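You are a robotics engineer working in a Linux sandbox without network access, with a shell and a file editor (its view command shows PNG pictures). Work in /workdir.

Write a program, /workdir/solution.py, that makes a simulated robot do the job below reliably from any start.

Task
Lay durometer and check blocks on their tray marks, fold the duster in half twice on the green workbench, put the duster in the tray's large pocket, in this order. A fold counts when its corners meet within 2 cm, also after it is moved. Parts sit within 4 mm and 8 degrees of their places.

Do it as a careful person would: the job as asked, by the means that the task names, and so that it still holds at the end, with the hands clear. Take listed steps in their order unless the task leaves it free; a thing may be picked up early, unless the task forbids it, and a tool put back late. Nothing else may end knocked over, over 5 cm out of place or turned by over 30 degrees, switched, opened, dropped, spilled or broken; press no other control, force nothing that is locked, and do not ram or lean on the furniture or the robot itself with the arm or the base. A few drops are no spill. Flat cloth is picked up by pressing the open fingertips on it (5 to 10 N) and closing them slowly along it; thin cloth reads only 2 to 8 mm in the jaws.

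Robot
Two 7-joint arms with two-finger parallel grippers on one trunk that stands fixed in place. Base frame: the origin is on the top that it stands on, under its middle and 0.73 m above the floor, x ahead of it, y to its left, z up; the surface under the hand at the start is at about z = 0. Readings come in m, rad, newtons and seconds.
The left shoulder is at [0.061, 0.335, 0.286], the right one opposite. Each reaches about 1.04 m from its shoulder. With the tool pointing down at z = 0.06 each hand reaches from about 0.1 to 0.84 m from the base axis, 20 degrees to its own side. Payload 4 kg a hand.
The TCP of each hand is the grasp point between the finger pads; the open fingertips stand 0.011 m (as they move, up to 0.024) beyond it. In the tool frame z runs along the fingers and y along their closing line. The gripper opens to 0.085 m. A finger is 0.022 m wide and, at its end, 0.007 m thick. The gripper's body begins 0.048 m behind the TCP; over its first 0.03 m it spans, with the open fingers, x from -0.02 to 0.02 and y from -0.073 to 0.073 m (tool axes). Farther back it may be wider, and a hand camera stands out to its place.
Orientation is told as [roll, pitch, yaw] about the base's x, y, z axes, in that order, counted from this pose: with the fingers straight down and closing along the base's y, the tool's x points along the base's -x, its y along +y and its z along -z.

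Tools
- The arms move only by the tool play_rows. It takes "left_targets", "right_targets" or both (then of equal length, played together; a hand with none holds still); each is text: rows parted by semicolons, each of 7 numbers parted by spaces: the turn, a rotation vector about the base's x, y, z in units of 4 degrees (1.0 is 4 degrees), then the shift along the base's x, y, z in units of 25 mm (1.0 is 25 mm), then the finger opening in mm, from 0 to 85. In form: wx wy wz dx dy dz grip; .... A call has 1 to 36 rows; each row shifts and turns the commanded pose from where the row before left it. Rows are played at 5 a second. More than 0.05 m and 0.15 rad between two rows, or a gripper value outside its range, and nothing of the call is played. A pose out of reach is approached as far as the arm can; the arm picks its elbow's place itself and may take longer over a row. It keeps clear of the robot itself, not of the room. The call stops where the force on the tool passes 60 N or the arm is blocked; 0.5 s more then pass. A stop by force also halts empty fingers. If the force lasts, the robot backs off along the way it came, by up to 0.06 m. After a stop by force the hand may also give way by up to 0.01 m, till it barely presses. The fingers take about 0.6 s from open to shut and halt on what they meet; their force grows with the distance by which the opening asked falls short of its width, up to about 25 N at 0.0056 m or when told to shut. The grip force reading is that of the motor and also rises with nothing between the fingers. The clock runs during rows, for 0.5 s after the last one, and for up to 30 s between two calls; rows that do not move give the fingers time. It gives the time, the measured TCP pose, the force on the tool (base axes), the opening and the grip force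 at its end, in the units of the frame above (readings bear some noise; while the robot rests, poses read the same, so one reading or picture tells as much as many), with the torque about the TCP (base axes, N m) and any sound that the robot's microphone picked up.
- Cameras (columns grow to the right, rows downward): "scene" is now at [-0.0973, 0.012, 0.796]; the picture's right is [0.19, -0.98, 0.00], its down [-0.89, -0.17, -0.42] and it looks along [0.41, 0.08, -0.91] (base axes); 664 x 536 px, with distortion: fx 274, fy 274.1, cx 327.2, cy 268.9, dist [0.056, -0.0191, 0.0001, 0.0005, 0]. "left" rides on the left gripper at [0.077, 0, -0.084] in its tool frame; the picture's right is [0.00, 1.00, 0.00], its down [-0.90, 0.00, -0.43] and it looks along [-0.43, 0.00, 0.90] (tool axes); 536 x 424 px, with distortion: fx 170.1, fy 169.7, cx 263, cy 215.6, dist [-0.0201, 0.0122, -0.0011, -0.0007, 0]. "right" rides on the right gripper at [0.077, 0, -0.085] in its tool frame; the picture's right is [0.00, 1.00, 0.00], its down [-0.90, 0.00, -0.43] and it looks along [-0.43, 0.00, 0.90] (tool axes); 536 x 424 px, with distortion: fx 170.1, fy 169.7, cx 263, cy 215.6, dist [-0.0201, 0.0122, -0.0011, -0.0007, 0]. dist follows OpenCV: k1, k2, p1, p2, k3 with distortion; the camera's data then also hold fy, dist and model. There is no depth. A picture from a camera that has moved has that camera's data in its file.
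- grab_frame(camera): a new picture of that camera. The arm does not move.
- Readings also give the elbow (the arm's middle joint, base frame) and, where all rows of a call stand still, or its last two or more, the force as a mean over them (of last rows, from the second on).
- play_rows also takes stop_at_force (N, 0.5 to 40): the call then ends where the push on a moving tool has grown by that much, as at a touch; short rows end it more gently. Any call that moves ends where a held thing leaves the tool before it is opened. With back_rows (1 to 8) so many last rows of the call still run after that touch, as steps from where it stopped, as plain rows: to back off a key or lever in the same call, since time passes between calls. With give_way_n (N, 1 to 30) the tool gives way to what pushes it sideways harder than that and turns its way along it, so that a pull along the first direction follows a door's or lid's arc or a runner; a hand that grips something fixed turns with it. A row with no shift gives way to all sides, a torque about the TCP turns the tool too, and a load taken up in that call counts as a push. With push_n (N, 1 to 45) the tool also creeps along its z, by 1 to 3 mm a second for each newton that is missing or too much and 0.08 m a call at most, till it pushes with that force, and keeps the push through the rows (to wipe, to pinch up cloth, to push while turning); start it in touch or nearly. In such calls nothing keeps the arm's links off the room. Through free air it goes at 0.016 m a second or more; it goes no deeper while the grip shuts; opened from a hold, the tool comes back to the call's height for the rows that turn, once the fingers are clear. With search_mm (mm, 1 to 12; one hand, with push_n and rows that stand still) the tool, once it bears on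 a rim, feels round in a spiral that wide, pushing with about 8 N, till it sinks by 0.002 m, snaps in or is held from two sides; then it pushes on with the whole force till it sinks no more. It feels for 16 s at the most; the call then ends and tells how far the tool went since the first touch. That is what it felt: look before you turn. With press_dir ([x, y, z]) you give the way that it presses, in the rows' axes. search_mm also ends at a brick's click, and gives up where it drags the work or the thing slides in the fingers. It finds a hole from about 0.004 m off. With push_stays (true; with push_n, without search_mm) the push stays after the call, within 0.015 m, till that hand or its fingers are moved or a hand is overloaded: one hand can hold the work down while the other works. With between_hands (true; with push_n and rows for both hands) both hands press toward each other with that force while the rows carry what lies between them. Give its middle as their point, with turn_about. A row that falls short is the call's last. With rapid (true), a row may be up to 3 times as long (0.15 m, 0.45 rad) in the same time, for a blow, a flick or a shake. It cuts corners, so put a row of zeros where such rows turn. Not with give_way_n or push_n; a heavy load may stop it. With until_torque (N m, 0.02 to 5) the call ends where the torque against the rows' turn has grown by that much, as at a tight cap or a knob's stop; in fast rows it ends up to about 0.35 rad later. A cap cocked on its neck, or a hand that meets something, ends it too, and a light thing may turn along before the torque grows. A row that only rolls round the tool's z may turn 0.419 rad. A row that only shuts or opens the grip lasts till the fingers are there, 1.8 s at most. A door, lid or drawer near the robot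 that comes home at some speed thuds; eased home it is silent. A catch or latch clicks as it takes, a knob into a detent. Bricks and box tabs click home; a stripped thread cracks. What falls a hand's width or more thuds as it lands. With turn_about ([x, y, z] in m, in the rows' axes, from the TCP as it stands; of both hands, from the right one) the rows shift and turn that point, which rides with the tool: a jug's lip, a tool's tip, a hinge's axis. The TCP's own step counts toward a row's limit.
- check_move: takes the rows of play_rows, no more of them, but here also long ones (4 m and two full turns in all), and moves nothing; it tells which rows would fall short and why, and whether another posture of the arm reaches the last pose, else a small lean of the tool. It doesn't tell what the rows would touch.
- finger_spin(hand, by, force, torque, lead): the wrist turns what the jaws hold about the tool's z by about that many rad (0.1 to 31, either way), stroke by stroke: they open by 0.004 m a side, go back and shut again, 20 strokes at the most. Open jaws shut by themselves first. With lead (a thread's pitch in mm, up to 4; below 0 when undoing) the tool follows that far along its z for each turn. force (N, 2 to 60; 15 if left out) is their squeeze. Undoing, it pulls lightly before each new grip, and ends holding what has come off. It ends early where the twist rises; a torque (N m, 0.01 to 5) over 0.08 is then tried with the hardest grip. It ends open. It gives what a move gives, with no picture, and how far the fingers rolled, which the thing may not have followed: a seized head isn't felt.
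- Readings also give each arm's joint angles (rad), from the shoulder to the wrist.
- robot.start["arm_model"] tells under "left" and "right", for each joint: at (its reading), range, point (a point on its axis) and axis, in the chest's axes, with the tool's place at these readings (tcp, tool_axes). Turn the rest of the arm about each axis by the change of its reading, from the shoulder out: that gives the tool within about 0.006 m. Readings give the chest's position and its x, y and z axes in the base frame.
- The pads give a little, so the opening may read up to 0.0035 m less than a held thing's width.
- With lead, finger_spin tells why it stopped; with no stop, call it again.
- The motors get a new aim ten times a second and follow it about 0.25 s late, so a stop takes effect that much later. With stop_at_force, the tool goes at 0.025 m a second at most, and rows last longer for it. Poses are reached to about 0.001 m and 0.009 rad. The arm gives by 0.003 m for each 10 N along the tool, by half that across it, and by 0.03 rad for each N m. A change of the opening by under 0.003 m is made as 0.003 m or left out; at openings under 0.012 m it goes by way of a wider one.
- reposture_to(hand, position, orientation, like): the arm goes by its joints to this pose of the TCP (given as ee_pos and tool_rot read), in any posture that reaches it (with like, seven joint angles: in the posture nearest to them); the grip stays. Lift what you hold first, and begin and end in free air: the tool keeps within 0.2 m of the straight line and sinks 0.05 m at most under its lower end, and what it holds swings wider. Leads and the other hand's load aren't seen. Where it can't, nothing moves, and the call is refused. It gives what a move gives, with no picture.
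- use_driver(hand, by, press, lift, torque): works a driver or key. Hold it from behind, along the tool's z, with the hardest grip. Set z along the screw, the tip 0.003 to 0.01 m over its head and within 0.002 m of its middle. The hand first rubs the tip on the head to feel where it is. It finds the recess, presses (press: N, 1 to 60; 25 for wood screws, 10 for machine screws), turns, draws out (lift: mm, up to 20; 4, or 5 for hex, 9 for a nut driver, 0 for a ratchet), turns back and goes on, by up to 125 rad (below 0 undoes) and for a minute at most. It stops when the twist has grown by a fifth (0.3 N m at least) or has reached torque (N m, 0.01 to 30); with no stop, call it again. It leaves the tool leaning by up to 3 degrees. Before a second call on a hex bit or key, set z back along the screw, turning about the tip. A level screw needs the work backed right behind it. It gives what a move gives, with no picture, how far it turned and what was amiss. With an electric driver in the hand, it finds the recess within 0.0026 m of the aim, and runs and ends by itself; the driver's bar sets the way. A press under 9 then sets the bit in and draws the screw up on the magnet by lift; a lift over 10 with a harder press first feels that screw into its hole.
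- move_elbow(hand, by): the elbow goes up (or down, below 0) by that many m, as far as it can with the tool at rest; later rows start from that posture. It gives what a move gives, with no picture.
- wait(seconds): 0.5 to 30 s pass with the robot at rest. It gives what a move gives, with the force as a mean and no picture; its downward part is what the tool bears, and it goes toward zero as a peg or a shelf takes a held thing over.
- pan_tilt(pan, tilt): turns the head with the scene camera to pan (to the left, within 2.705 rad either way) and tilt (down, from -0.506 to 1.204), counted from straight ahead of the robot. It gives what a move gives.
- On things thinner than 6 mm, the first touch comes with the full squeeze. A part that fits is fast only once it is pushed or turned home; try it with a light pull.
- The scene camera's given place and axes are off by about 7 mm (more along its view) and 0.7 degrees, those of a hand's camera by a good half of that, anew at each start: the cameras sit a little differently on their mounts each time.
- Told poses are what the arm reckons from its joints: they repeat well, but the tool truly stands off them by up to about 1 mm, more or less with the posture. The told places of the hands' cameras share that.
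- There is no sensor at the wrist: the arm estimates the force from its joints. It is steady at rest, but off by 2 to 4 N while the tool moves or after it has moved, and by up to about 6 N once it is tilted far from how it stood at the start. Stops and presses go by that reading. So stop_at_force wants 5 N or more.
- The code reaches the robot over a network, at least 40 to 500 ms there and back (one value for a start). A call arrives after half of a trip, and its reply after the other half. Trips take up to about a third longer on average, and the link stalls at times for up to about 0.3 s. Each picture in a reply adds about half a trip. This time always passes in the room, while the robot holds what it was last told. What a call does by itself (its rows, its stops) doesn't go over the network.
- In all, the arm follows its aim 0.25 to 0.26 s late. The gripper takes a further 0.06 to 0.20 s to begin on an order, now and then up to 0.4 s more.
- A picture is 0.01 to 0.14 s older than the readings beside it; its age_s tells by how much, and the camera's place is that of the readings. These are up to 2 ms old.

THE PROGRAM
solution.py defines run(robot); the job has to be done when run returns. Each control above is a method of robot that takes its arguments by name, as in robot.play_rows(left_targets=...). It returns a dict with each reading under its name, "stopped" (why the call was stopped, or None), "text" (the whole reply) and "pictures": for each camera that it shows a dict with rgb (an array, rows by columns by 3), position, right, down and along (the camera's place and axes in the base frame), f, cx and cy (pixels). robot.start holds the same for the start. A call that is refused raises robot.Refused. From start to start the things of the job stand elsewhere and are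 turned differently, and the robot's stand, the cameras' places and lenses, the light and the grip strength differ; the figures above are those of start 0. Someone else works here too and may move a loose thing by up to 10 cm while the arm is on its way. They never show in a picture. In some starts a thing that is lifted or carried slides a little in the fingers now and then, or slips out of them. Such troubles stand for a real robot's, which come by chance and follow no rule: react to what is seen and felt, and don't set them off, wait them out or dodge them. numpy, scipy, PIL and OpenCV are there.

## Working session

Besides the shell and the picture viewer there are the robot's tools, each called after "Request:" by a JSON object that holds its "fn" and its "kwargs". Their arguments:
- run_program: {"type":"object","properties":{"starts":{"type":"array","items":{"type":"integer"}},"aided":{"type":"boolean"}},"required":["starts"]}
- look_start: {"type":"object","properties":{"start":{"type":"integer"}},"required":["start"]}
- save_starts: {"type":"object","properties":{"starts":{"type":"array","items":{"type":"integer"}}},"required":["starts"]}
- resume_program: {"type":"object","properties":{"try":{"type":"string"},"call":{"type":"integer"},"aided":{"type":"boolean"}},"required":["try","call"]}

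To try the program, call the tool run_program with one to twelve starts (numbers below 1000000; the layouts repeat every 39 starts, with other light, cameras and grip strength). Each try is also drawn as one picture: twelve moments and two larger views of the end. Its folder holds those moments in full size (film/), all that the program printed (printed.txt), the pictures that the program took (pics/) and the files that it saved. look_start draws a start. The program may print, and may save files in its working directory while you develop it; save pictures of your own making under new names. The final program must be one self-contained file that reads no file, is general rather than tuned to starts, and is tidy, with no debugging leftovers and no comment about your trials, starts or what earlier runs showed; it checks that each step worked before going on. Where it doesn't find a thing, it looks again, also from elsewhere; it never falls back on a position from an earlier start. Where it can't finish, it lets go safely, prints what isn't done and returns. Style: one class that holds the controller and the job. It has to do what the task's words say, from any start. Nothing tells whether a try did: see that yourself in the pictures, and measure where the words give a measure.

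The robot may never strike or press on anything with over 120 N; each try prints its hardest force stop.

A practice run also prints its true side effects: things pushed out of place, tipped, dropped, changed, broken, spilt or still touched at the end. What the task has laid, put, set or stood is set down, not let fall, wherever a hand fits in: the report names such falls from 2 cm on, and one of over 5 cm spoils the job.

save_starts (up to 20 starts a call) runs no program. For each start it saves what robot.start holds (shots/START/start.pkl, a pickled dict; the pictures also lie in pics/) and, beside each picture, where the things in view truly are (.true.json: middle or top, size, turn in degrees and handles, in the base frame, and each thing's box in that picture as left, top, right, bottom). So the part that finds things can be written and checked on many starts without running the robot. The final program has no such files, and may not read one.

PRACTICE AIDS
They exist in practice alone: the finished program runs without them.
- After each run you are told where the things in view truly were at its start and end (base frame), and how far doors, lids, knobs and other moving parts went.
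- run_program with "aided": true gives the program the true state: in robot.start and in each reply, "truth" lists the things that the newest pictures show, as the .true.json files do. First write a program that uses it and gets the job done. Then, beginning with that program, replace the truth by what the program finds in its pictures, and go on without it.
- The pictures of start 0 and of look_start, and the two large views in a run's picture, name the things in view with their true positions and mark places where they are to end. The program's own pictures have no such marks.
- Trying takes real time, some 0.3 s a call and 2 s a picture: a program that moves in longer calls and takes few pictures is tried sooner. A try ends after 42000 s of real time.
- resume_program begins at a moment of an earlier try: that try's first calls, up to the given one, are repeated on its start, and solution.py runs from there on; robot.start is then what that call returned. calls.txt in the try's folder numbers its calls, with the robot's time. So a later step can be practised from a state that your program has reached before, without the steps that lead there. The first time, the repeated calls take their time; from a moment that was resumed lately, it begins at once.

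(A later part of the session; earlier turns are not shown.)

```bash
cd /workdir; wc -l src/*.py dev/*.py; cat src/a_head.py; cat dev/mk.sh
```

```text
   239 src/a_head.py
   159 src/c_motion.py
   255 src/d_vision.py
   292 src/e_parts.py
   172 src/f_cloth.py
   101 dev/base.py
    61 dev/cl.py
     6 dev/crop.py
     6 dev/ds.py
    29 dev/e1.py
    17 dev/e10.py
    15 dev/e11.py
    40 dev/e12.py
    27 dev/e2.py
    49 dev/e3.py
    15 dev/e4.py
    25 dev/e5.py
    31 dev/e6.py
    33 dev/e7.py
    49 dev/e8.py
    18 dev/e9.py
    15 dev/enh.py
    26 dev/fing.py
    18 dev/geo.py
    24 dev/hooks.py
     5 dev/jaw.py
    18 dev/lib.py
     8 dev/lv.py
    18 dev/mont.py
    43 dev/p1.py
    20 dev/t.py
     9 dev/t2.py
    18 dev/t_heap.py
    26 dev/t_lab.py
    14 dev/t_over.py
    56 dev/trace.py
    16 dev/u1.py
    13 dev/view.py
    25 dev/x1.py
    21 dev/x2.py
    50 dev/x3.py
   142 dev/x4.py
    81 dev/x5.py
    16 dev/zoom.py
  2321 total
import math
from collections import namedtuple

import cv2
import numpy as np
from scipy.optimize import least_squares
from scipy.spatial.transform import Rotation

PI = math.pi
HANDS = ("left", "right")
DOWN = np.diag([-1.0, 1.0, -1.0])
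UP = np.array([0.0, 0.0, 1.0])
LEVEL = np.zeros(2)

# The robot
SHOULDER = {"left": np.array([0.061, 0.335, 0.286]), "right": np.array([0.061, -0.335, 0.286])}
POSTS = np.array([[0.0, 0.0], [0.061, 0.335], [0.061, -0.335]])
UPPER_ARM, FOREARM, TOOL = 0.421, 0.314, 0.31
FINGER = 0.007
CAMERA_OFFSET = 0.077
CRUISE, CARRY = 0.11, 0.042
PARKING = {"left": np.array([0.42, 0.44, 0.22]), "right": np.array([0.33, -0.60, 0.22])}

# The parts. Their own x runs along the label or from the dial to the foot; the jaws close across it.
Shape = namedtuple("Shape", "height width grip_along grip_height radius")
BLOCK = Shape(0.020, 0.030, 0.0, 0.0095, 0.022)
SHAPES = {"durometer": Shape(0.024, 0.026, 0.011, 0.004, 0.057), "yellow": BLOCK, "red": BLOCK, "blue": BLOCK}
BLOCKS = ("yellow", "red", "blue")
DIAL_RADIUS, DIAL_OFFSET = 0.023, 0.0265

# The tray. Its x runs along the row of marks and its y from the marks to the pocket.
TRAY_HALF = np.array([0.125, 0.155])
POCKET_FLOOR, RECESS_FLOOR, RIM = 0.008, 0.011, 0.03
MARKS = {"durometer": (-0.055, -0.107), "yellow": (0.020, -0.107), "red": (0.0585, -0.107), "blue": (0.097, -0.107)}
POCKET, POCKET_HALF = np.array([0.0, 0.043]), np.array([0.117, 0.104])

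# The duster. A corner is pinched along its bisector, with the outer finger covering FOOT of the tip.
SIDE = 0.33
FOOT, CORNER_OPENING = 0.006, 44.0
INSET = FOOT + CORNER_OPENING / 1000

# Ranges of hue, saturation and value in pictures balanced so that the bench has BENCH_RGB.
BENCH_RGB = np.array([0.53, 0.59, 0.43])
COLOURS = {
    "green": ((62, 115), (0.13, 0.50), (0.20, 2.0)),
    "orange": ((17, 37), (0.62, 1.0), (0.12, 2.0)),
    "yellow": ((40, 60), (0.55, 1.0), (0.22, 2.0)),
    "red": ((-15, 18), (0.50, 1.0), (0.12, 2.0)),
    "blue": ((190, 240), (0.25, 1.0), (0.10, 2.0)),
    "teal": ((124, 190), (0.15, 1.0), (0.10, 0.6)),
    "white": ((-60, 300), (0.0, 0.33), (0.55, 2.0)),
    "dark": ((-60, 300), (0.0, 1.0), (0.0, 0.40)),
}

View = namedtuple("View", "rgb place axes lens")
Plan = namedtuple("Plan", "grid rgb hsv seen step")
Place = namedtuple("Place", "point angle base")
Grasp = namedtuple("Grasp", "hand yaw pitch final")
Hold = namedtuple("Hold", "hand name pitch offset turn")
Corner = namedtuple("Corner", "tip inward angle blunt")
Pinch = namedtuple("Pinch", "anchor outward yaw opening")


def wrap(angle, period=2 * PI):
    return (angle + period / 2) % period - period / 2


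def unit(vector):
    vector = np.asarray(vector, float)
    return vector / max(np.linalg.norm(vector), 1e-9)


def distance(a, b):
    return np.linalg.norm(np.asarray(a)[..., :2] - np.asarray(b)[..., :2], axis=-1)


def heading(vector):
    return math.atan2(vector[1], vector[0])


def towards(angle):
    return np.array([math.cos(angle), math.sin(angle)])


def normal(vector):
    return np.array([-vector[1], vector[0]])


def frame(angle):
    """Rows: the two level axes of something that is turned by this angle."""
    return np.array([towards(angle), normal(towards(angle))])


def at(point, z):
    return np.array([point[0], point[1], z])


def outside(points, corners):
    """About how far the points lie outside the convex hull of the corners; below 0 inside."""
    corners = np.asarray(corners)
    hull = corners[cv2.convexHull(corners.astype(np.float32), returnPoints=False)[:, 0]]
    sides = np.roll(hull, -1, axis=0) - hull
    normals = np.stack([sides[:, 1], -sides[:, 0]], 1) / np.maximum(np.linalg.norm(sides, axis=1), 1e-9)[:, None]
    return (np.asarray(points)[..., :2] @ normals.T - (hull * normals).sum(1)).max(-1)


def rectangle(centre, half, angle):
    return centre + (np.array([[1, 1], [-1, 1], [-1, -1], [1, -1]]) * half) @ frame(angle)


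def tip_depth(opening):
    """How far the fingertips stand beyond the TCP at this opening (mm)."""
    return 0.024 - 0.013 * (opening / 85.0) ** 2.3


def attitude(yaw, tilt):
    """Tool axes for a turn about the vertical followed by a lean (a level rotation vector)."""
    return (Rotation.from_rotvec([tilt[0], tilt[1], 0]) * Rotation.from_rotvec([0, 0, yaw])).as_matrix() @ DOWN


def way(position=None, yaw=None, grip=None, tilt=None):
    """A waypoint. What is left out stays as it is; the lean is then the least that reaches."""
    return position, yaw, grip, tilt


def project(view, points):
    """The pixels at which points of the base frame appear."""
    local = (points - view.place) @ view.axes.T
    depth = np.maximum(local[..., 2], 1e-3)
    x, y = np.clip(local[..., 0] / depth, -2.5, 2.5), np.clip(local[..., 1] / depth, -2.5, 2.5)
    fx, fy, cx, cy, k1, k2, p1, p2, k3 = view.lens
    r2 = x * x + y * y
    radial = 1 + r2 * (k1 + r2 * (k2 + r2 * k3))
    pixels = np.stack([fx * (x * radial + 2 * p1 * x * y + p2 * (r2 + 2 * x * x)) + cx,
                       fy * (y * radial + 2 * p2 * x * y + p1 * (r2 + 2 * y * y)) + cy], -1)
    return np.where((r2 < 3.6)[..., None], pixels, -1.0)


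def along_ray(view, points, z_from, z_to):
    """Where the lines of sight through points at one height pass another height."""
    return view.place[:2] + (points - view.place[:2]) * (view.place[2] - z_to) / (view.place[2] - z_from)


def plan_view(view, centre, half, z, step):
    """The picture redrawn as a map of the level plane at height z."""
    half = np.broadcast_to(half, 2)
    xs, ys = (centre[k] + np.arange(-half[k], half[k], step) for k in (0, 1))
    grid = np.stack(np.meshgrid(xs, ys, indexing="ij"), -1)
    pixels = project(view, np.dstack([grid, np.full(grid.shape[:2], z)])).astype(np.float32)
    rgb = cv2.remap(view.rgb, pixels, None, cv2.INTER_LINEAR)
    hsv = cv2.cvtColor(rgb, cv2.COLOR_RGB2HSV)
    hsv[..., 0] = (hsv[..., 0] + 60) % 360 - 60
    seen = ((pixels > 1) & (pixels < np.array(view.rgb.shape[1::-1]) - 2)).all(-1)
    return Plan(grid, rgb, hsv, seen, step)


def coloured(plan, *colours):
    mask = np.zeros_like(plan.seen)
    for colour in colours:
        low, high = np.array(COLOURS[colour]).T
        mask |= ((plan.hsv >= low) & (plan.hsv <= high)).all(-1)
    return mask & plan.seen


def grown(plan, mask, by):
    """The mask widened by a length, or narrowed if that is below 0."""
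    size = 2 * max(1, round(abs(by) / plan.step)) + 1
    kernel = cv2.getStructuringElement(cv2.MORPH_ELLIPSE, (size, size))
    return (cv2.dilate if by > 0 else cv2.erode)(mask.astype(np.uint8), kernel) > 0


def opened(plan, mask, by):
    return grown(plan, grown(plan, mask, -by), by)


def closed(plan, mask, by):
    return grown(plan, grown(plan, mask, by), -by)


def patches(plan, mask, least, most=np.inf):
    """The connected patches of a mask whose area lies between the limits, holes filled, largest first."""
    contours = cv2.findContours(mask.astype(np.uint8), cv2.RETR_EXTERNAL, cv2.CHAIN_APPROX_NONE)[0]
    areas = [(cv2.contourArea(contour) + len(contour) / 2) * plan.step ** 2 for contour in contours]
    return [cv2.drawContours(np.zeros(mask.shape, np.uint8), contours, int(k), 1, -1) > 0
            for k in np.argsort(areas)[::-1] if least <= areas[k] <= most]


def rim(plan, patch):
    return patch & ~grown(plan, patch, -plan.step)


def share_around(plan, patch, mask, near=0.003, far=0.010):
    """Which share of the patch's surroundings the mask covers."""
    return mask[grown(plan, patch, far) & ~grown(plan, patch, near)].mean()


def main_axis(points, weights=None):
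    return np.linalg.eigh(np.cov(points.T, aweights=weights))[1][:, 1]


def enclosed(edge):
    return cv2.contourArea(edge.astype(np.float32))


def box_around(edge):
    """The smallest rectangle around the points: its middle, its half sides and its turn, within 45 degrees."""
    middle, sides, degrees = cv2.minAreaRect(edge.astype(np.float32))
    quarters = round(degrees / 90)
    return np.array(middle), np.roll(sides, quarters) / 2, math.radians(degrees - 90 * quarters)


def corner_of(edge, guess, inward, reach=0.06):
    """The corner of an outline near the guess, with the angle of its flanks and how far the tip falls short of their crossing."""
    near = np.flatnonzero(distance(edge, guess) < reach)
    if len(near) == 0:
        return None
    for _ in range(3):
        index = near[(edge[near] @ inward).argmin()]
        flanks = []
        for sense in (1, -1):
            run = np.roll(edge, -index, axis=0)[::sense]
            lengths = np.maximum.accumulate(distance(run, edge[index]))
            flank = run[(lengths > 0.022) & (lengths < 0.075)]
            if len(flank) < 5:
                return None
            axis = main_axis(flank)
            flanks.append((flank.mean(0), axis * np.sign(axis @ (flank.mean(0) - edge[index]))))
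        (first, along_first), (second, along_second) = flanks
        inward = unit(along_first + along_second)
    tip = edge[near[edge[near] @ inward < edge[index] @ inward + 0.002]].mean(0)
    tip += inward * ((edge[index] - tip) @ inward)
    crossing = first + along_first * np.linalg.lstsq(np.array([along_first, -along_second]).T, second - first, rcond=None)[0][0]
    return Corner(tip, inward, math.acos(np.clip(along_first @ along_second, -1, 1)), distance(tip, crossing))


class Setback(Exception):
    """A step did not work out as it should."""


#!/bin/bash
# mk.sh exp "extra line"
cd /workdir; (cat src/[a-y]_*.py dev/hooks.py dev/trace.py dev/$1.py; echo "$2") > solution.py; python3 -m py_compile solution.py; rm -rf __pycache__
```

```bash
cd /workdir; cat src/c_motion.py
```

```text
class Job:
    def __init__(self, robot):
        self.robot = robot
        self.state = dict(robot.start)
        self.grip = {hand: min(85.0, 1000 * robot.start[hand + "_width"]) for hand in HANDS}
        self.aim = {}
        self.mounts = {camera: np.zeros(6) for camera in robot.start["pictures"]}
        self.gains = {camera: self.balance(camera, picture) for camera, picture in robot.start["pictures"].items()}
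        self.calibrated = set()
        self.bench = self.tray = self.heap = self.sight = self.hold = None
        self.places, self.finger_side = {}, {}

    # ------------------------------------------------------------------ arms

    def position(self, hand):
        return np.array(self.state[hand + "_ee_pos"])

    def width(self, hand):
        return self.state[hand + "_width"]

    def azimuth(self, hand, point):
        return heading(np.asarray(point)[:2] - SHOULDER[hand][:2])

    def radius(self, hand, point):
        return distance(point, SHOULDER[hand])

    def pose(self, hand):
        """Position, yaw and lean. The yaw is unwrapped so that it follows the last joint."""
        turn = Rotation.from_euler("xyz", self.state[hand + "_tool_rot"]).as_matrix()
        tilt = unit(np.cross(UP, turn[:, 2])) * math.acos(min(1.0, turn[2, 2]))
        yaw = heading((Rotation.from_rotvec(-tilt).as_matrix() @ turn)[:, 0])
        position = self.position(hand)
        azimuth = self.azimuth(hand, position)
        forearm = heading(position + TOOL * turn[:, 2] - self.state[hand + "_elbow"])
        roll = self.state[hand + "_joint angles"][6]
        guess = PI + azimuth + wrap(forearm - azimuth) + (-roll if hand == "left" else roll)
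        return np.array([*position, guess + wrap(yaw - guess), tilt[0], tilt[1]])

    def easy_yaw(self, hand, point):
        """The yaw at which the last joint is in the middle of its range."""
        return self.azimuth(hand, point) + PI + (-0.35 if hand == "left" else 0.35)

    def yaw_for(self, hand, point, yaw, period=PI):
        """Of the equivalent yaws, one well within the wrist's range and near the present one."""
        easy, now = self.easy_yaw(hand, point), self.pose(hand)[3]
        choices = [yaw + k * period for k in range(-8, 9)]
        return min(choices, key=lambda y: abs(y - now) + 20 * max(0.0, abs(y - easy) - 2.15))

    def strain(self, hand, position, tilt):
        """How far the wrist is outside the range that the arm reaches with ease, 0 inside."""
        along = attitude(0.0, tilt)[:, 2]
        wrist = np.asarray(position) - TOOL * along - SHOULDER[hand]
        level, span = math.hypot(wrist[0], wrist[1]), np.linalg.norm(wrist)
        bend = (span ** 2 + FOREARM ** 2 - UPPER_ARM ** 2) / (2 * span * FOREARM)
        slope = math.atan2(wrist[2], level) - math.acos(np.clip(bend, -1, 1))
        forearm = at(unit(wrist[:2]) * math.cos(slope), math.sin(slope))
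        kink = math.acos(np.clip(forearm @ along, -1, 1))
        return max(0.0, 0.262 - span, span - 0.70, 0.2 * (kink - 1.85))

    def lean(self, hand, position, axis=None):
        """The least lean about the given level axis (else away from the shoulder) that reaches."""
        if axis is None:
            axis = -normal(towards(self.azimuth(hand, position)))
        tilts = [sign * angle * axis for angle in np.arange(0, 1.0, 0.02) for sign in (1, -1)]
        strains = []
        for tilt in tilts:
            strains.append(self.strain(hand, position[:3], tilt))
            if strains[-1] == 0:
                break
        return tilts[int(np.argmin(strains))]

    def move(self, paths, step=0.045, turn=0.135, hold=0, pressing=False, **options):
        """Takes the hands through their waypoints together. True if they came to the last ones.

        A hand that presses on something lags its aim, so its rows count from that aim.
        """
        paths = {hand: path if isinstance(path, list) else [path] for hand, path in paths.items()}
        aim = {hand: self.aim[hand] if pressing else self.pose(hand) for hand in paths}
        rows = {hand: [] for hand in paths}
        for k in range(max(len(path) for path in paths.values())):
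            goals, count = {}, 1
            for hand, path in paths.items():
                goal = aim[hand].copy()
                if k < len(path):
                    position, yaw, grip, tilt = path[k]
                    goal[:3] = goal[:3] if position is None else position
                    goal[3] = goal[3] if yaw is None else yaw
                    if tilt is not None or position is not None:
                        goal[4:] = self.lean(hand, goal) if tilt is None else tilt
                    self.grip[hand] = self.grip[hand] if grip is None else grip
                goals[hand], change = goal, goal - aim[hand]
                length = step[k] if isinstance(step, list) else step
                count = max(count, math.ceil(np.linalg.norm(change[:3]) / length),
                            math.ceil(np.linalg.norm(change[3:]) / turn))
            for hand, goal in goals.items():
                poses = np.linspace(aim[hand], goal, count + 1)
                for a, b in zip(poses, poses[1:]):
                    spin = Rotation.from_matrix(attitude(b[3], b[4:]) @ attitude(a[3], a[4:]).T).as_rotvec()
                    rows[hand].append([*np.degrees(spin) / 4, *(b[:3] - a[:3]) / 0.025, self.grip[hand]])
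                aim[hand] = goal
        for hand in rows:
            rows[hand] += [[0] * 6 + [self.grip[hand]]] * hold
        self.aim.update(aim)
        return self.play(rows, **options) and all(self.arrived(hand) for hand in paths)

    def play(self, rows, **options):
        for first in range(0, len(next(iter(rows.values()))), 36):
            targets = {hand + "_targets": ";".join(" ".join("%.4f" % v for v in row) for row in part[first:first + 36])
                       for hand, part in rows.items()}
            self.state.update(self.robot.play_rows(**targets, **options))
            if self.state["stopped"]:
                return False
        return True

    def arrived(self, hand):
        miss = self.pose(hand) - self.aim[hand]
        return np.linalg.norm(miss[:3]) < 0.008 and np.abs(miss[3:]).max() < 0.06

    def line(self, hand, start, goal, yaw_from, yaw_to):
        """Positions and yaws along a straight line, on which the last joint turns evenly."""
        points = np.linspace(start, goal, math.ceil(distance(start, goal) / 0.09) + 2)[:, :3]
        twists = np.linspace(yaw_from - self.easy_yaw(hand, start), yaw_to - self.easy_yaw(hand, goal), len(points))
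        return [(point, self.easy_yaw(hand, point) + twist) for point, twist in zip(points, twists)][1:]

    def travel(self, goals):
        """Takes empty hands to their waypoints, above everything that lies on the bench."""
        paths = {}
        for hand, (position, yaw, grip, tilt) in goals.items():
            now = self.pose(hand)
            floor = CRUISE if distance(now, position) > 0.12 else min(CRUISE, position[2])
            start, end = at(now, max(now[2], floor)), at(position, max(position[2], floor))
            stations = self.line(hand, start, end, now[3], now[3] if yaw is None else yaw)[:-1]
            paths[hand] = [way(start, tilt=now[4:])] * int(start[2] > now[2] + 0.035)
            paths[hand] += [way(point, turn, grip) for point, turn in stations] + [way(position, yaw, grip, tilt)]
        arrived = not paths or self.move(paths, step=0.049, turn=0.145, hold=1)
        for hand in paths:
            if self.position(hand)[2] > 0.2:
                self.raise_elbow(hand)
        return arrived

    def raise_elbow(self, hand):
        """Restores the usual posture, elbow above the line to the hand, if the arm has drifted from it."""
        joints, position = self.state[hand + "_joint angles"], self.position(hand)
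        if joints[1] < 0.05 or abs(joints[2]) > 1.1:
            azimuth = self.azimuth(hand, position)
            roll = (self.pose(hand)[3] - PI - azimuth) * (-1 if hand == "left" else 1)
            try:
                self.state.update(self.robot.reposture_to(hand=hand, position=position.tolist(), orientation=self.state[hand + "_tool_rot"],
                                                          like=[-azimuth, 0.4, 0.0, joints[3], 0.0, 1.0, roll]))
            except self.robot.Refused as refusal:
                print("the %s arm keeps its posture: %s" % (hand, refusal))

    def twist(self, hand):
        return self.pose(hand)[3] - self.easy_yaw(hand, self.position(hand))

    def parking(self, *hands):
        """Waypoints out of the way, for those of the hands that are not there yet."""
        return {hand: way(PARKING[hand], self.easy_yaw(hand, PARKING[hand]) + np.clip(self.twist(hand), -1.5, 1.5))
                for hand in hands if np.linalg.norm(self.position(hand) - PARKING[hand]) > 0.02}
```

```bash
cd /workdir; cat src/d_vision.py
```

```text
    # --------------------------------------------------------------- cameras

    def view(self, camera, picture, gain=1.0):
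        """A picture with its camera's pose, corrected by what is known of the mount."""
        axes = Rotation.from_matrix([picture["right"], picture["down"], picture["along"]])
        mount = self.mounts[camera]
        lens = [picture["f"], picture.get("fy", picture["f"]), picture["cx"], picture["cy"], *picture.get("dist", [0] * 5)]
        return View((picture["rgb"] * (gain / 255)).astype(np.float32), picture["position"] + axes.inv().apply(mount[:3]),
                    (Rotation.from_rotvec(mount[3:]) * axes).as_matrix(), lens)

    def look(self, camera):
        return self.view(camera, self.robot.grab_frame(camera=camera)["pictures"][camera], self.gains[camera])

    def balance(self, camera, picture):
        """The gains that give the bench its standard colour in this camera."""
        plan = plan_view(self.view(camera, picture), (0.3, 0.0), (0.2, 0.4), 0.0, 0.005)
        red, green, blue = np.moveaxis(plan.rgb, -1, 0)
        return BENCH_RGB / np.median(plan.rgb[(green > 0.93 * red) & (green > 1.12 * blue) & (green > 0.2)], axis=0)

    def viewpoint(self, hand, point, z, yaw=None, ahead=CAMERA_OFFSET):
        """A waypoint at height z from which the point lies so far beside the tool's axis, on the camera's side."""
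        now, axis, options = self.pose(hand)[3], -normal(towards(self.azimuth(hand, point))), []
        for turn in self.easy_yaw(hand, point) + np.linspace(-2.2, 2.2, 15) if yaw is None else [yaw]:
            for lean in sorted(np.arange(-0.7, 0.71, 0.1), key=abs):
                axes = attitude(turn, lean * axis)
                beside = at(point, 0.0) - ahead * axes[:, 0]
                position = beside + axes[:, 2] * (z - beside[2]) / axes[2, 2]
                strain = self.strain(hand, position, lean * axis)
                options.append((100 * strain + abs(lean) + 0.1 * abs(turn - now), way(position, turn, None, lean * axis)))
                if strain == 0:
                    break
        return min(options, key=lambda option: option[0])[1]

    def look_at(self, hand, point, z, yaw=None, ahead=CAMERA_OFFSET):
        """Takes a picture of the point with one hand, while the other makes room."""
        other = HANDS[hand == "left"]
        self.travel({hand: self.viewpoint(hand, point, z, yaw, ahead), **self.parking(other)})
        return self.look(hand)

    def calibrate(self, hand, point, z):
        """Finds how the hand's camera sits on its mount, from labels at height z seen from several sides."""
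        easy, sightings = self.easy_yaw(hand, point), []
        stations = [(-1.9, 0.02, 0.10), (-0.9, 0.11, 0.08), (0.0, 0.02, 0.14), (0.9, 0.077, 0.08), (1.9, 0.05, 0.10)]
        for turn, ahead, height in stations[::1 if self.pose(hand)[3] < easy else -1]:
            view = self.look_at(hand, point, height, easy + turn, ahead)
            for colour in BLOCKS:
                label = self.label(view, colour, point, z, 0.055)
                if label is not None:
                    sightings.append((colour, view, view.axes @ (at(label, z) - view.place)))

        def misses(mount):
            hits = {}
            for colour, view, ray in sightings:
                place = view.place + view.axes.T @ mount[:3]
                ray = view.axes.T @ Rotation.from_rotvec(mount[3:]).inv().apply(ray)
                hits.setdefault(colour, []).append(place[:2] + ray[:2] * (z - place[2]) / ray[2])
            return np.concatenate([(hit - np.mean(hit, axis=0)).ravel() for hit in hits.values()])

        if len(sightings) >= 4:
            doubt = np.array([0.003] * 3 + [0.005] * 3)
            fit = least_squares(lambda x: np.append(misses(x * doubt) / 0.0003, x), np.zeros(6), loss="soft_l1", f_scale=2)
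            if np.median(np.abs(misses(fit.x * doubt))) < 0.0005:
                self.mounts[hand] += fit.x * doubt
                self.calibrated.add(hand)

    # ------------------------------------------------ finding parts and marks

    def lettered(self, view, colour, near, z, reach):
        """The nearest patch of a colour that bears white lettering: its map, its outline and its ink."""
        plan = plan_view(view, near, reach + 0.03, z, 0.001)
        found = patches(plan, closed(plan, opened(plan, coloured(plan, colour), 0.001), 0.005), 0.0003, 0.003)
        for patch in sorted(found, key=lambda patch: distance(plan.grid[patch].mean(0), near)):
            middle = plan.grid[patch].mean(0)
            fine = plan_view(view, middle, 0.04, z, 0.0004)
            body = coloured(fine, colour) & (outside(fine.grid, plan.grid[patch]) < 0.003)
            body = opened(fine, body, 0.0005)
            if distance(middle, near) > reach or body.sum() < 1000:
                continue
            depth = -outside(fine.grid, fine.grid[rim(fine, body)])
            ground = np.median(fine.rgb[body], axis=0)
            pale = fine.rgb[..., ground.argmin()] / (fine.rgb[..., ground.argmax()] + 0.03)
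            pale = (pale - np.median(pale[body])) * (depth > 0.0015)
            peak = np.percentile(pale[depth > 0.0015], 96)
            if peak > 0.18:
                return fine, rim(fine, depth > 0) & grown(fine, body, 0.001), np.clip(pale - 0.5 * peak, 0, peak / 2)
        return None

    def lettering(self, plan, ink):
        """The middle of a line of lettering and the line's direction."""
        points, weights = plan.grid[ink > 0], ink[ink > 0]
        inside = np.ones(len(points), bool)
        for _ in range(3):
            middle, axis = np.average(points[inside], axis=0, weights=weights[inside]), main_axis(points[inside], weights[inside])
            inside = (np.abs((points - middle) @ frame(heading(axis)).T) < (0.016, 0.007)).all(1)
        return middle, heading(axis)

    def label(self, view, colour, near, z, reach):
        found = self.lettered(view, colour, near, z, reach)
        return self.lettering(found[0], found[2])[0] if found else None

    def square(self, view, colour, near, base, height, reach):
        """The place of a check block, or with no height of its mark, from its outline and lettering."""
        top = base + height
        found = self.lettered(view, colour, near, top, reach)
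        if found is None:
            return None
        plan, outline, ink = found
        edge = plan.grid[outline]

        def misses(x):
            corners = rectangle(x[:2], BLOCK.width / 2, x[2])
            return np.append(outside(edge, np.vstack([corners, along_ray(view, corners, base, top)])) - x[3], 3 * x[3])

        middle, angle = self.lettering(plan, ink)
        fit = least_squares(misses, [*middle, angle, 0.0], x_scale=[1, 1, 50, 1], loss="cauchy", f_scale=0.0004)
        point, angle = fit.x[:2], fit.x[2]
        if np.median(np.abs(fit.fun)) > 0.001 or distance(point, middle) > 0.005:
            return None
        # In a label such as "40 A" the space lies just past the middle.
        along, across = np.moveaxis((plan.grid - point) @ frame(angle).T, -1, 0)
        before, after = (ink[(np.abs(along - place) < 0.0015) & (np.abs(across) < 0.007)].sum() for place in (-0.0023, 0.0023))
        return Place(point, angle if before > after else wrap(angle + PI), base)

    def disc(self, view, centre, z):
        """The middle of a pale disc of the dial's size about here, if there is one."""
        spokes = np.array([towards(angle) for angle in np.linspace(0, 2 * PI, 90, endpoint=False)])
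        radii = DIAL_RADIUS + np.arange(-0.003, 0.003, 0.0001)
        for _ in range(2):
            points = centre + spokes[:, None] * radii[:, None]
            pixels = project(view, np.dstack([points, np.full(points.shape[:2], z)])).astype(np.float32)
            pale = cv2.remap(view.rgb, pixels, None, cv2.INTER_CUBIC).min(-1)
            edge = points[np.arange(len(spokes)), 5 + (pale[:, :-10] - pale[:, 10:]).argmax(1)]
            fit = least_squares(lambda x: distance(edge, x) - x[2], [*centre, DIAL_RADIUS], loss="cauchy", f_scale=0.0002)
            centre = fit.x[:2]
        self.dbg2 = (np.mean(np.abs(fit.fun) < 0.0005), fit.x[2])
        return centre if np.mean(np.abs(fit.fun) < 0.0005) > 0.55 else None

    def durometer(self, view, near, base, reach):
        """The durometer's place, from its dial and its neck."""
        top = base + SHAPES["durometer"].height
        plan = plan_view(view, near, reach + 0.08, top, 0.001)
        radii = np.hypot(*np.mgrid[-28:29, -28:29]) * plan.step
        face, ring = (radii < DIAL_RADIUS - 0.001) * 1.0, (np.abs(radii - DIAL_RADIUS - 0.003) < 0.002) * 1.0
        dial_like = cv2.filter2D(plan.rgb.min(-1), -1, face / face.sum() - ring / ring.sum())
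        dial_like[distance(plan.grid, near) > reach + DIAL_OFFSET] = 0
        for _ in range(6):
            guess = plan.grid.reshape(-1, 2)[dial_like.argmax()]
            dial = self.disc(view, guess, top)
            axis = None if dial is None else self.neck(view, dial, base)
            if axis is not None:
                return Place(dial + DIAL_OFFSET * axis, heading(axis), base)
            dial_like[distance(plan.grid, guess) < 0.015] = 0
        return None

    def neck(self, view, dial, base):
        """The direction in which a teal neck leaves the dial. Its side shows too, so it is mapped at half its height."""
        plan = plan_view(view, dial, 0.07, base + 0.013, 0.001)
        ring = (np.abs(distance(plan.grid, dial) - 0.048) < 0.016) & plan.seen
        red, green, blue = plan.rgb[ring].T
        teal = np.clip((2 * green + blue - 3 * red) / (green + 0.1), -0.2, 0.4) - 0.4 * coloured(plan, "blue")[ring]
        axes, contrasts = np.array([towards(angle) for angle in np.arange(0, 2 * PI, 0.04)]), []
        for axis in axes:
            along, across = ((plan.grid[ring] - dial) @ np.array([axis, normal(axis)]).T).T
            bands = [teal[(np.abs(along - 0.046) < 0.011) & (np.abs(across - place) < half)]
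                     for place, half in ((0.0, 0.013), (-0.021, 0.005), (0.021, 0.005))]
            means = [band.sum() / max(len(band), 1) for band in bands]
            contrasts.append(means[0] - max(means[1:]) if means[0] > 0.03 else 0.0)
        best = np.argmax(contrasts)
        weights = np.clip(np.array(contrasts) - 0.6 * contrasts[best], 0, None) * (axes @ axes[best] > 0.9)
        self.dbg3 = contrasts[best]
        return unit(weights @ axes) if contrasts[best] > 0.07 else None

    def keyhole(self, view, near, reach):
        """The place of the durometer's mark, from the disc and neck of its pale outline."""
        plan = plan_view(view, near, reach + 0.06, RECESS_FLOOR, 0.0007)
        for patch in patches(plan, coloured(plan, "white"), 0.0018, 0.004):
            depth = cv2.distanceTransform(patch.astype(np.uint8), cv2.DIST_L2, 5) * plan.step
            if abs(depth.max() - DIAL_RADIUS) > 0.003 or share_around(plan, patch, coloured(plan, "dark")) < 0.6:
                continue
            disc = self.disc(view, plan.grid.reshape(-1, 2)[depth.argmax()], RECESS_FLOOR)
            neck = [] if disc is None else plan.grid[patch & (np.abs(distance(plan.grid, disc) - 0.036) < 0.008)]
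            if len(neck) > 300:
                axis = unit(neck.mean(0) - disc)
                return Place(disc + DIAL_OFFSET * axis, heading(axis), RECESS_FLOOR)
        return None

    def part(self, view, name, near, base=0.0, reach=0.12):
        if name == "durometer":
            return self.durometer(view, near, base, reach)
        return self.square(view, name, near, base, BLOCK.height, reach)

    def mark(self, view, name, near, reach=0.12):
        if name == "durometer":
            return self.keyhole(view, near, reach)
        return self.square(view, name, near, RECESS_FLOOR, 0.0, reach)

    # ------------------------------------------------------------- overview

    def overview(self, view, z=0.01):
        return plan_view(view, (0.3, 0.0), (0.5, 0.85), z, 0.003)

    def find_bench(self, view):
        plan = self.overview(view, 0.0)
        red, green, blue = np.moveaxis(cv2.blur(plan.rgb, (3, 3)), -1, 0)
        top = grown(plan, (green - red > 0.036) & (green - blue > 0.1) & (green > 0.42), -0.009)
        points = plan.grid[np.any(patches(plan, top, 0.015), axis=0)]
        self.bench = rectangle((points.min(0) + points.max(0)) / 2, np.ptp(points, axis=0) / 2 + 0.012, 0.0)

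    def find_heap(self, view):
        """The outline of the duster, wherever it lies on the bench outside the tray."""
        plan = self.overview(view)
        cloth = coloured(plan, "orange") & (outside(plan.grid, self.bench) < 0.02)
        if self.tray:
            cloth &= outside(plan.grid, self.tray_outline()) > 0.015
        found = patches(plan, opened(plan, cloth, 0.003), 0.005)
        if found:
            self.heap = cv2.convexHull(plan.grid[found[0]].astype(np.float32))[:, 0].astype(float)
        return bool(found)

    def find_tray(self, view):
        """Finds the tray by its three coloured marks, which lie in a row on the dark foam."""
        plan = self.overview(view, RECESS_FLOOR)
        on_bench = outside(plan.grid, self.bench) < 0.02
        spots = [[plan.grid[patch].mean(0) for patch in patches(plan, coloured(plan, colour) & on_bench, 0.00008, 0.002)]
                 for colour in BLOCKS]
        span = distance(MARKS["yellow"], MARKS["blue"])
        rows = [(abs(distance(first, last) - span) + distance((first + last) / 2, middle), middle, last - first)
                for first in spots[0] for middle in spots[1] for last in spots[2]]
        if not rows or min(row[0] for row in rows) > 0.016:
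            return False
        _, middle, axis = min(rows, key=lambda row: row[0])
        self.note_mark("red", Place(middle, heading(axis), RECESS_FLOOR))
        return True

    def note_mark(self, name, mark):
        self.tray = Place(mark.point - MARKS[name] @ frame(mark.angle), mark.angle, 0.0)

    def in_tray(self, point):
        return self.tray.point + point @ frame(self.tray.angle)

    def tray_outline(self):
        return rectangle(self.tray.point, TRAY_HALF, self.tray.angle)

    def candidates(self, view, name):
        """Where the part may lie, the likeliest place first."""
        plan = self.overview(view)
        mask = coloured(plan, name) if name in BLOCKS else coloured(plan, "teal") & ~grown(plan, coloured(plan, "blue"), 0.009)
        mask &= outside(plan.grid, self.bench) < 0.01
        green, found = coloured(plan, "green"), []
        for patch in patches(plan, mask, 0.0001, 0.004):
            point, area = plan.grid[patch].mean(0), patch.sum() * plan.step ** 2
            if distance(point, self.in_tray(MARKS[name])) > 0.025:
                found.append((min(area / 0.0007, 1.0) * (0.15 + share_around(plan, patch, green, 0.006, 0.015)), point))
        return [point for score, point in sorted(found, key=lambda entry: -entry[0]) if score > 0.08]
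```

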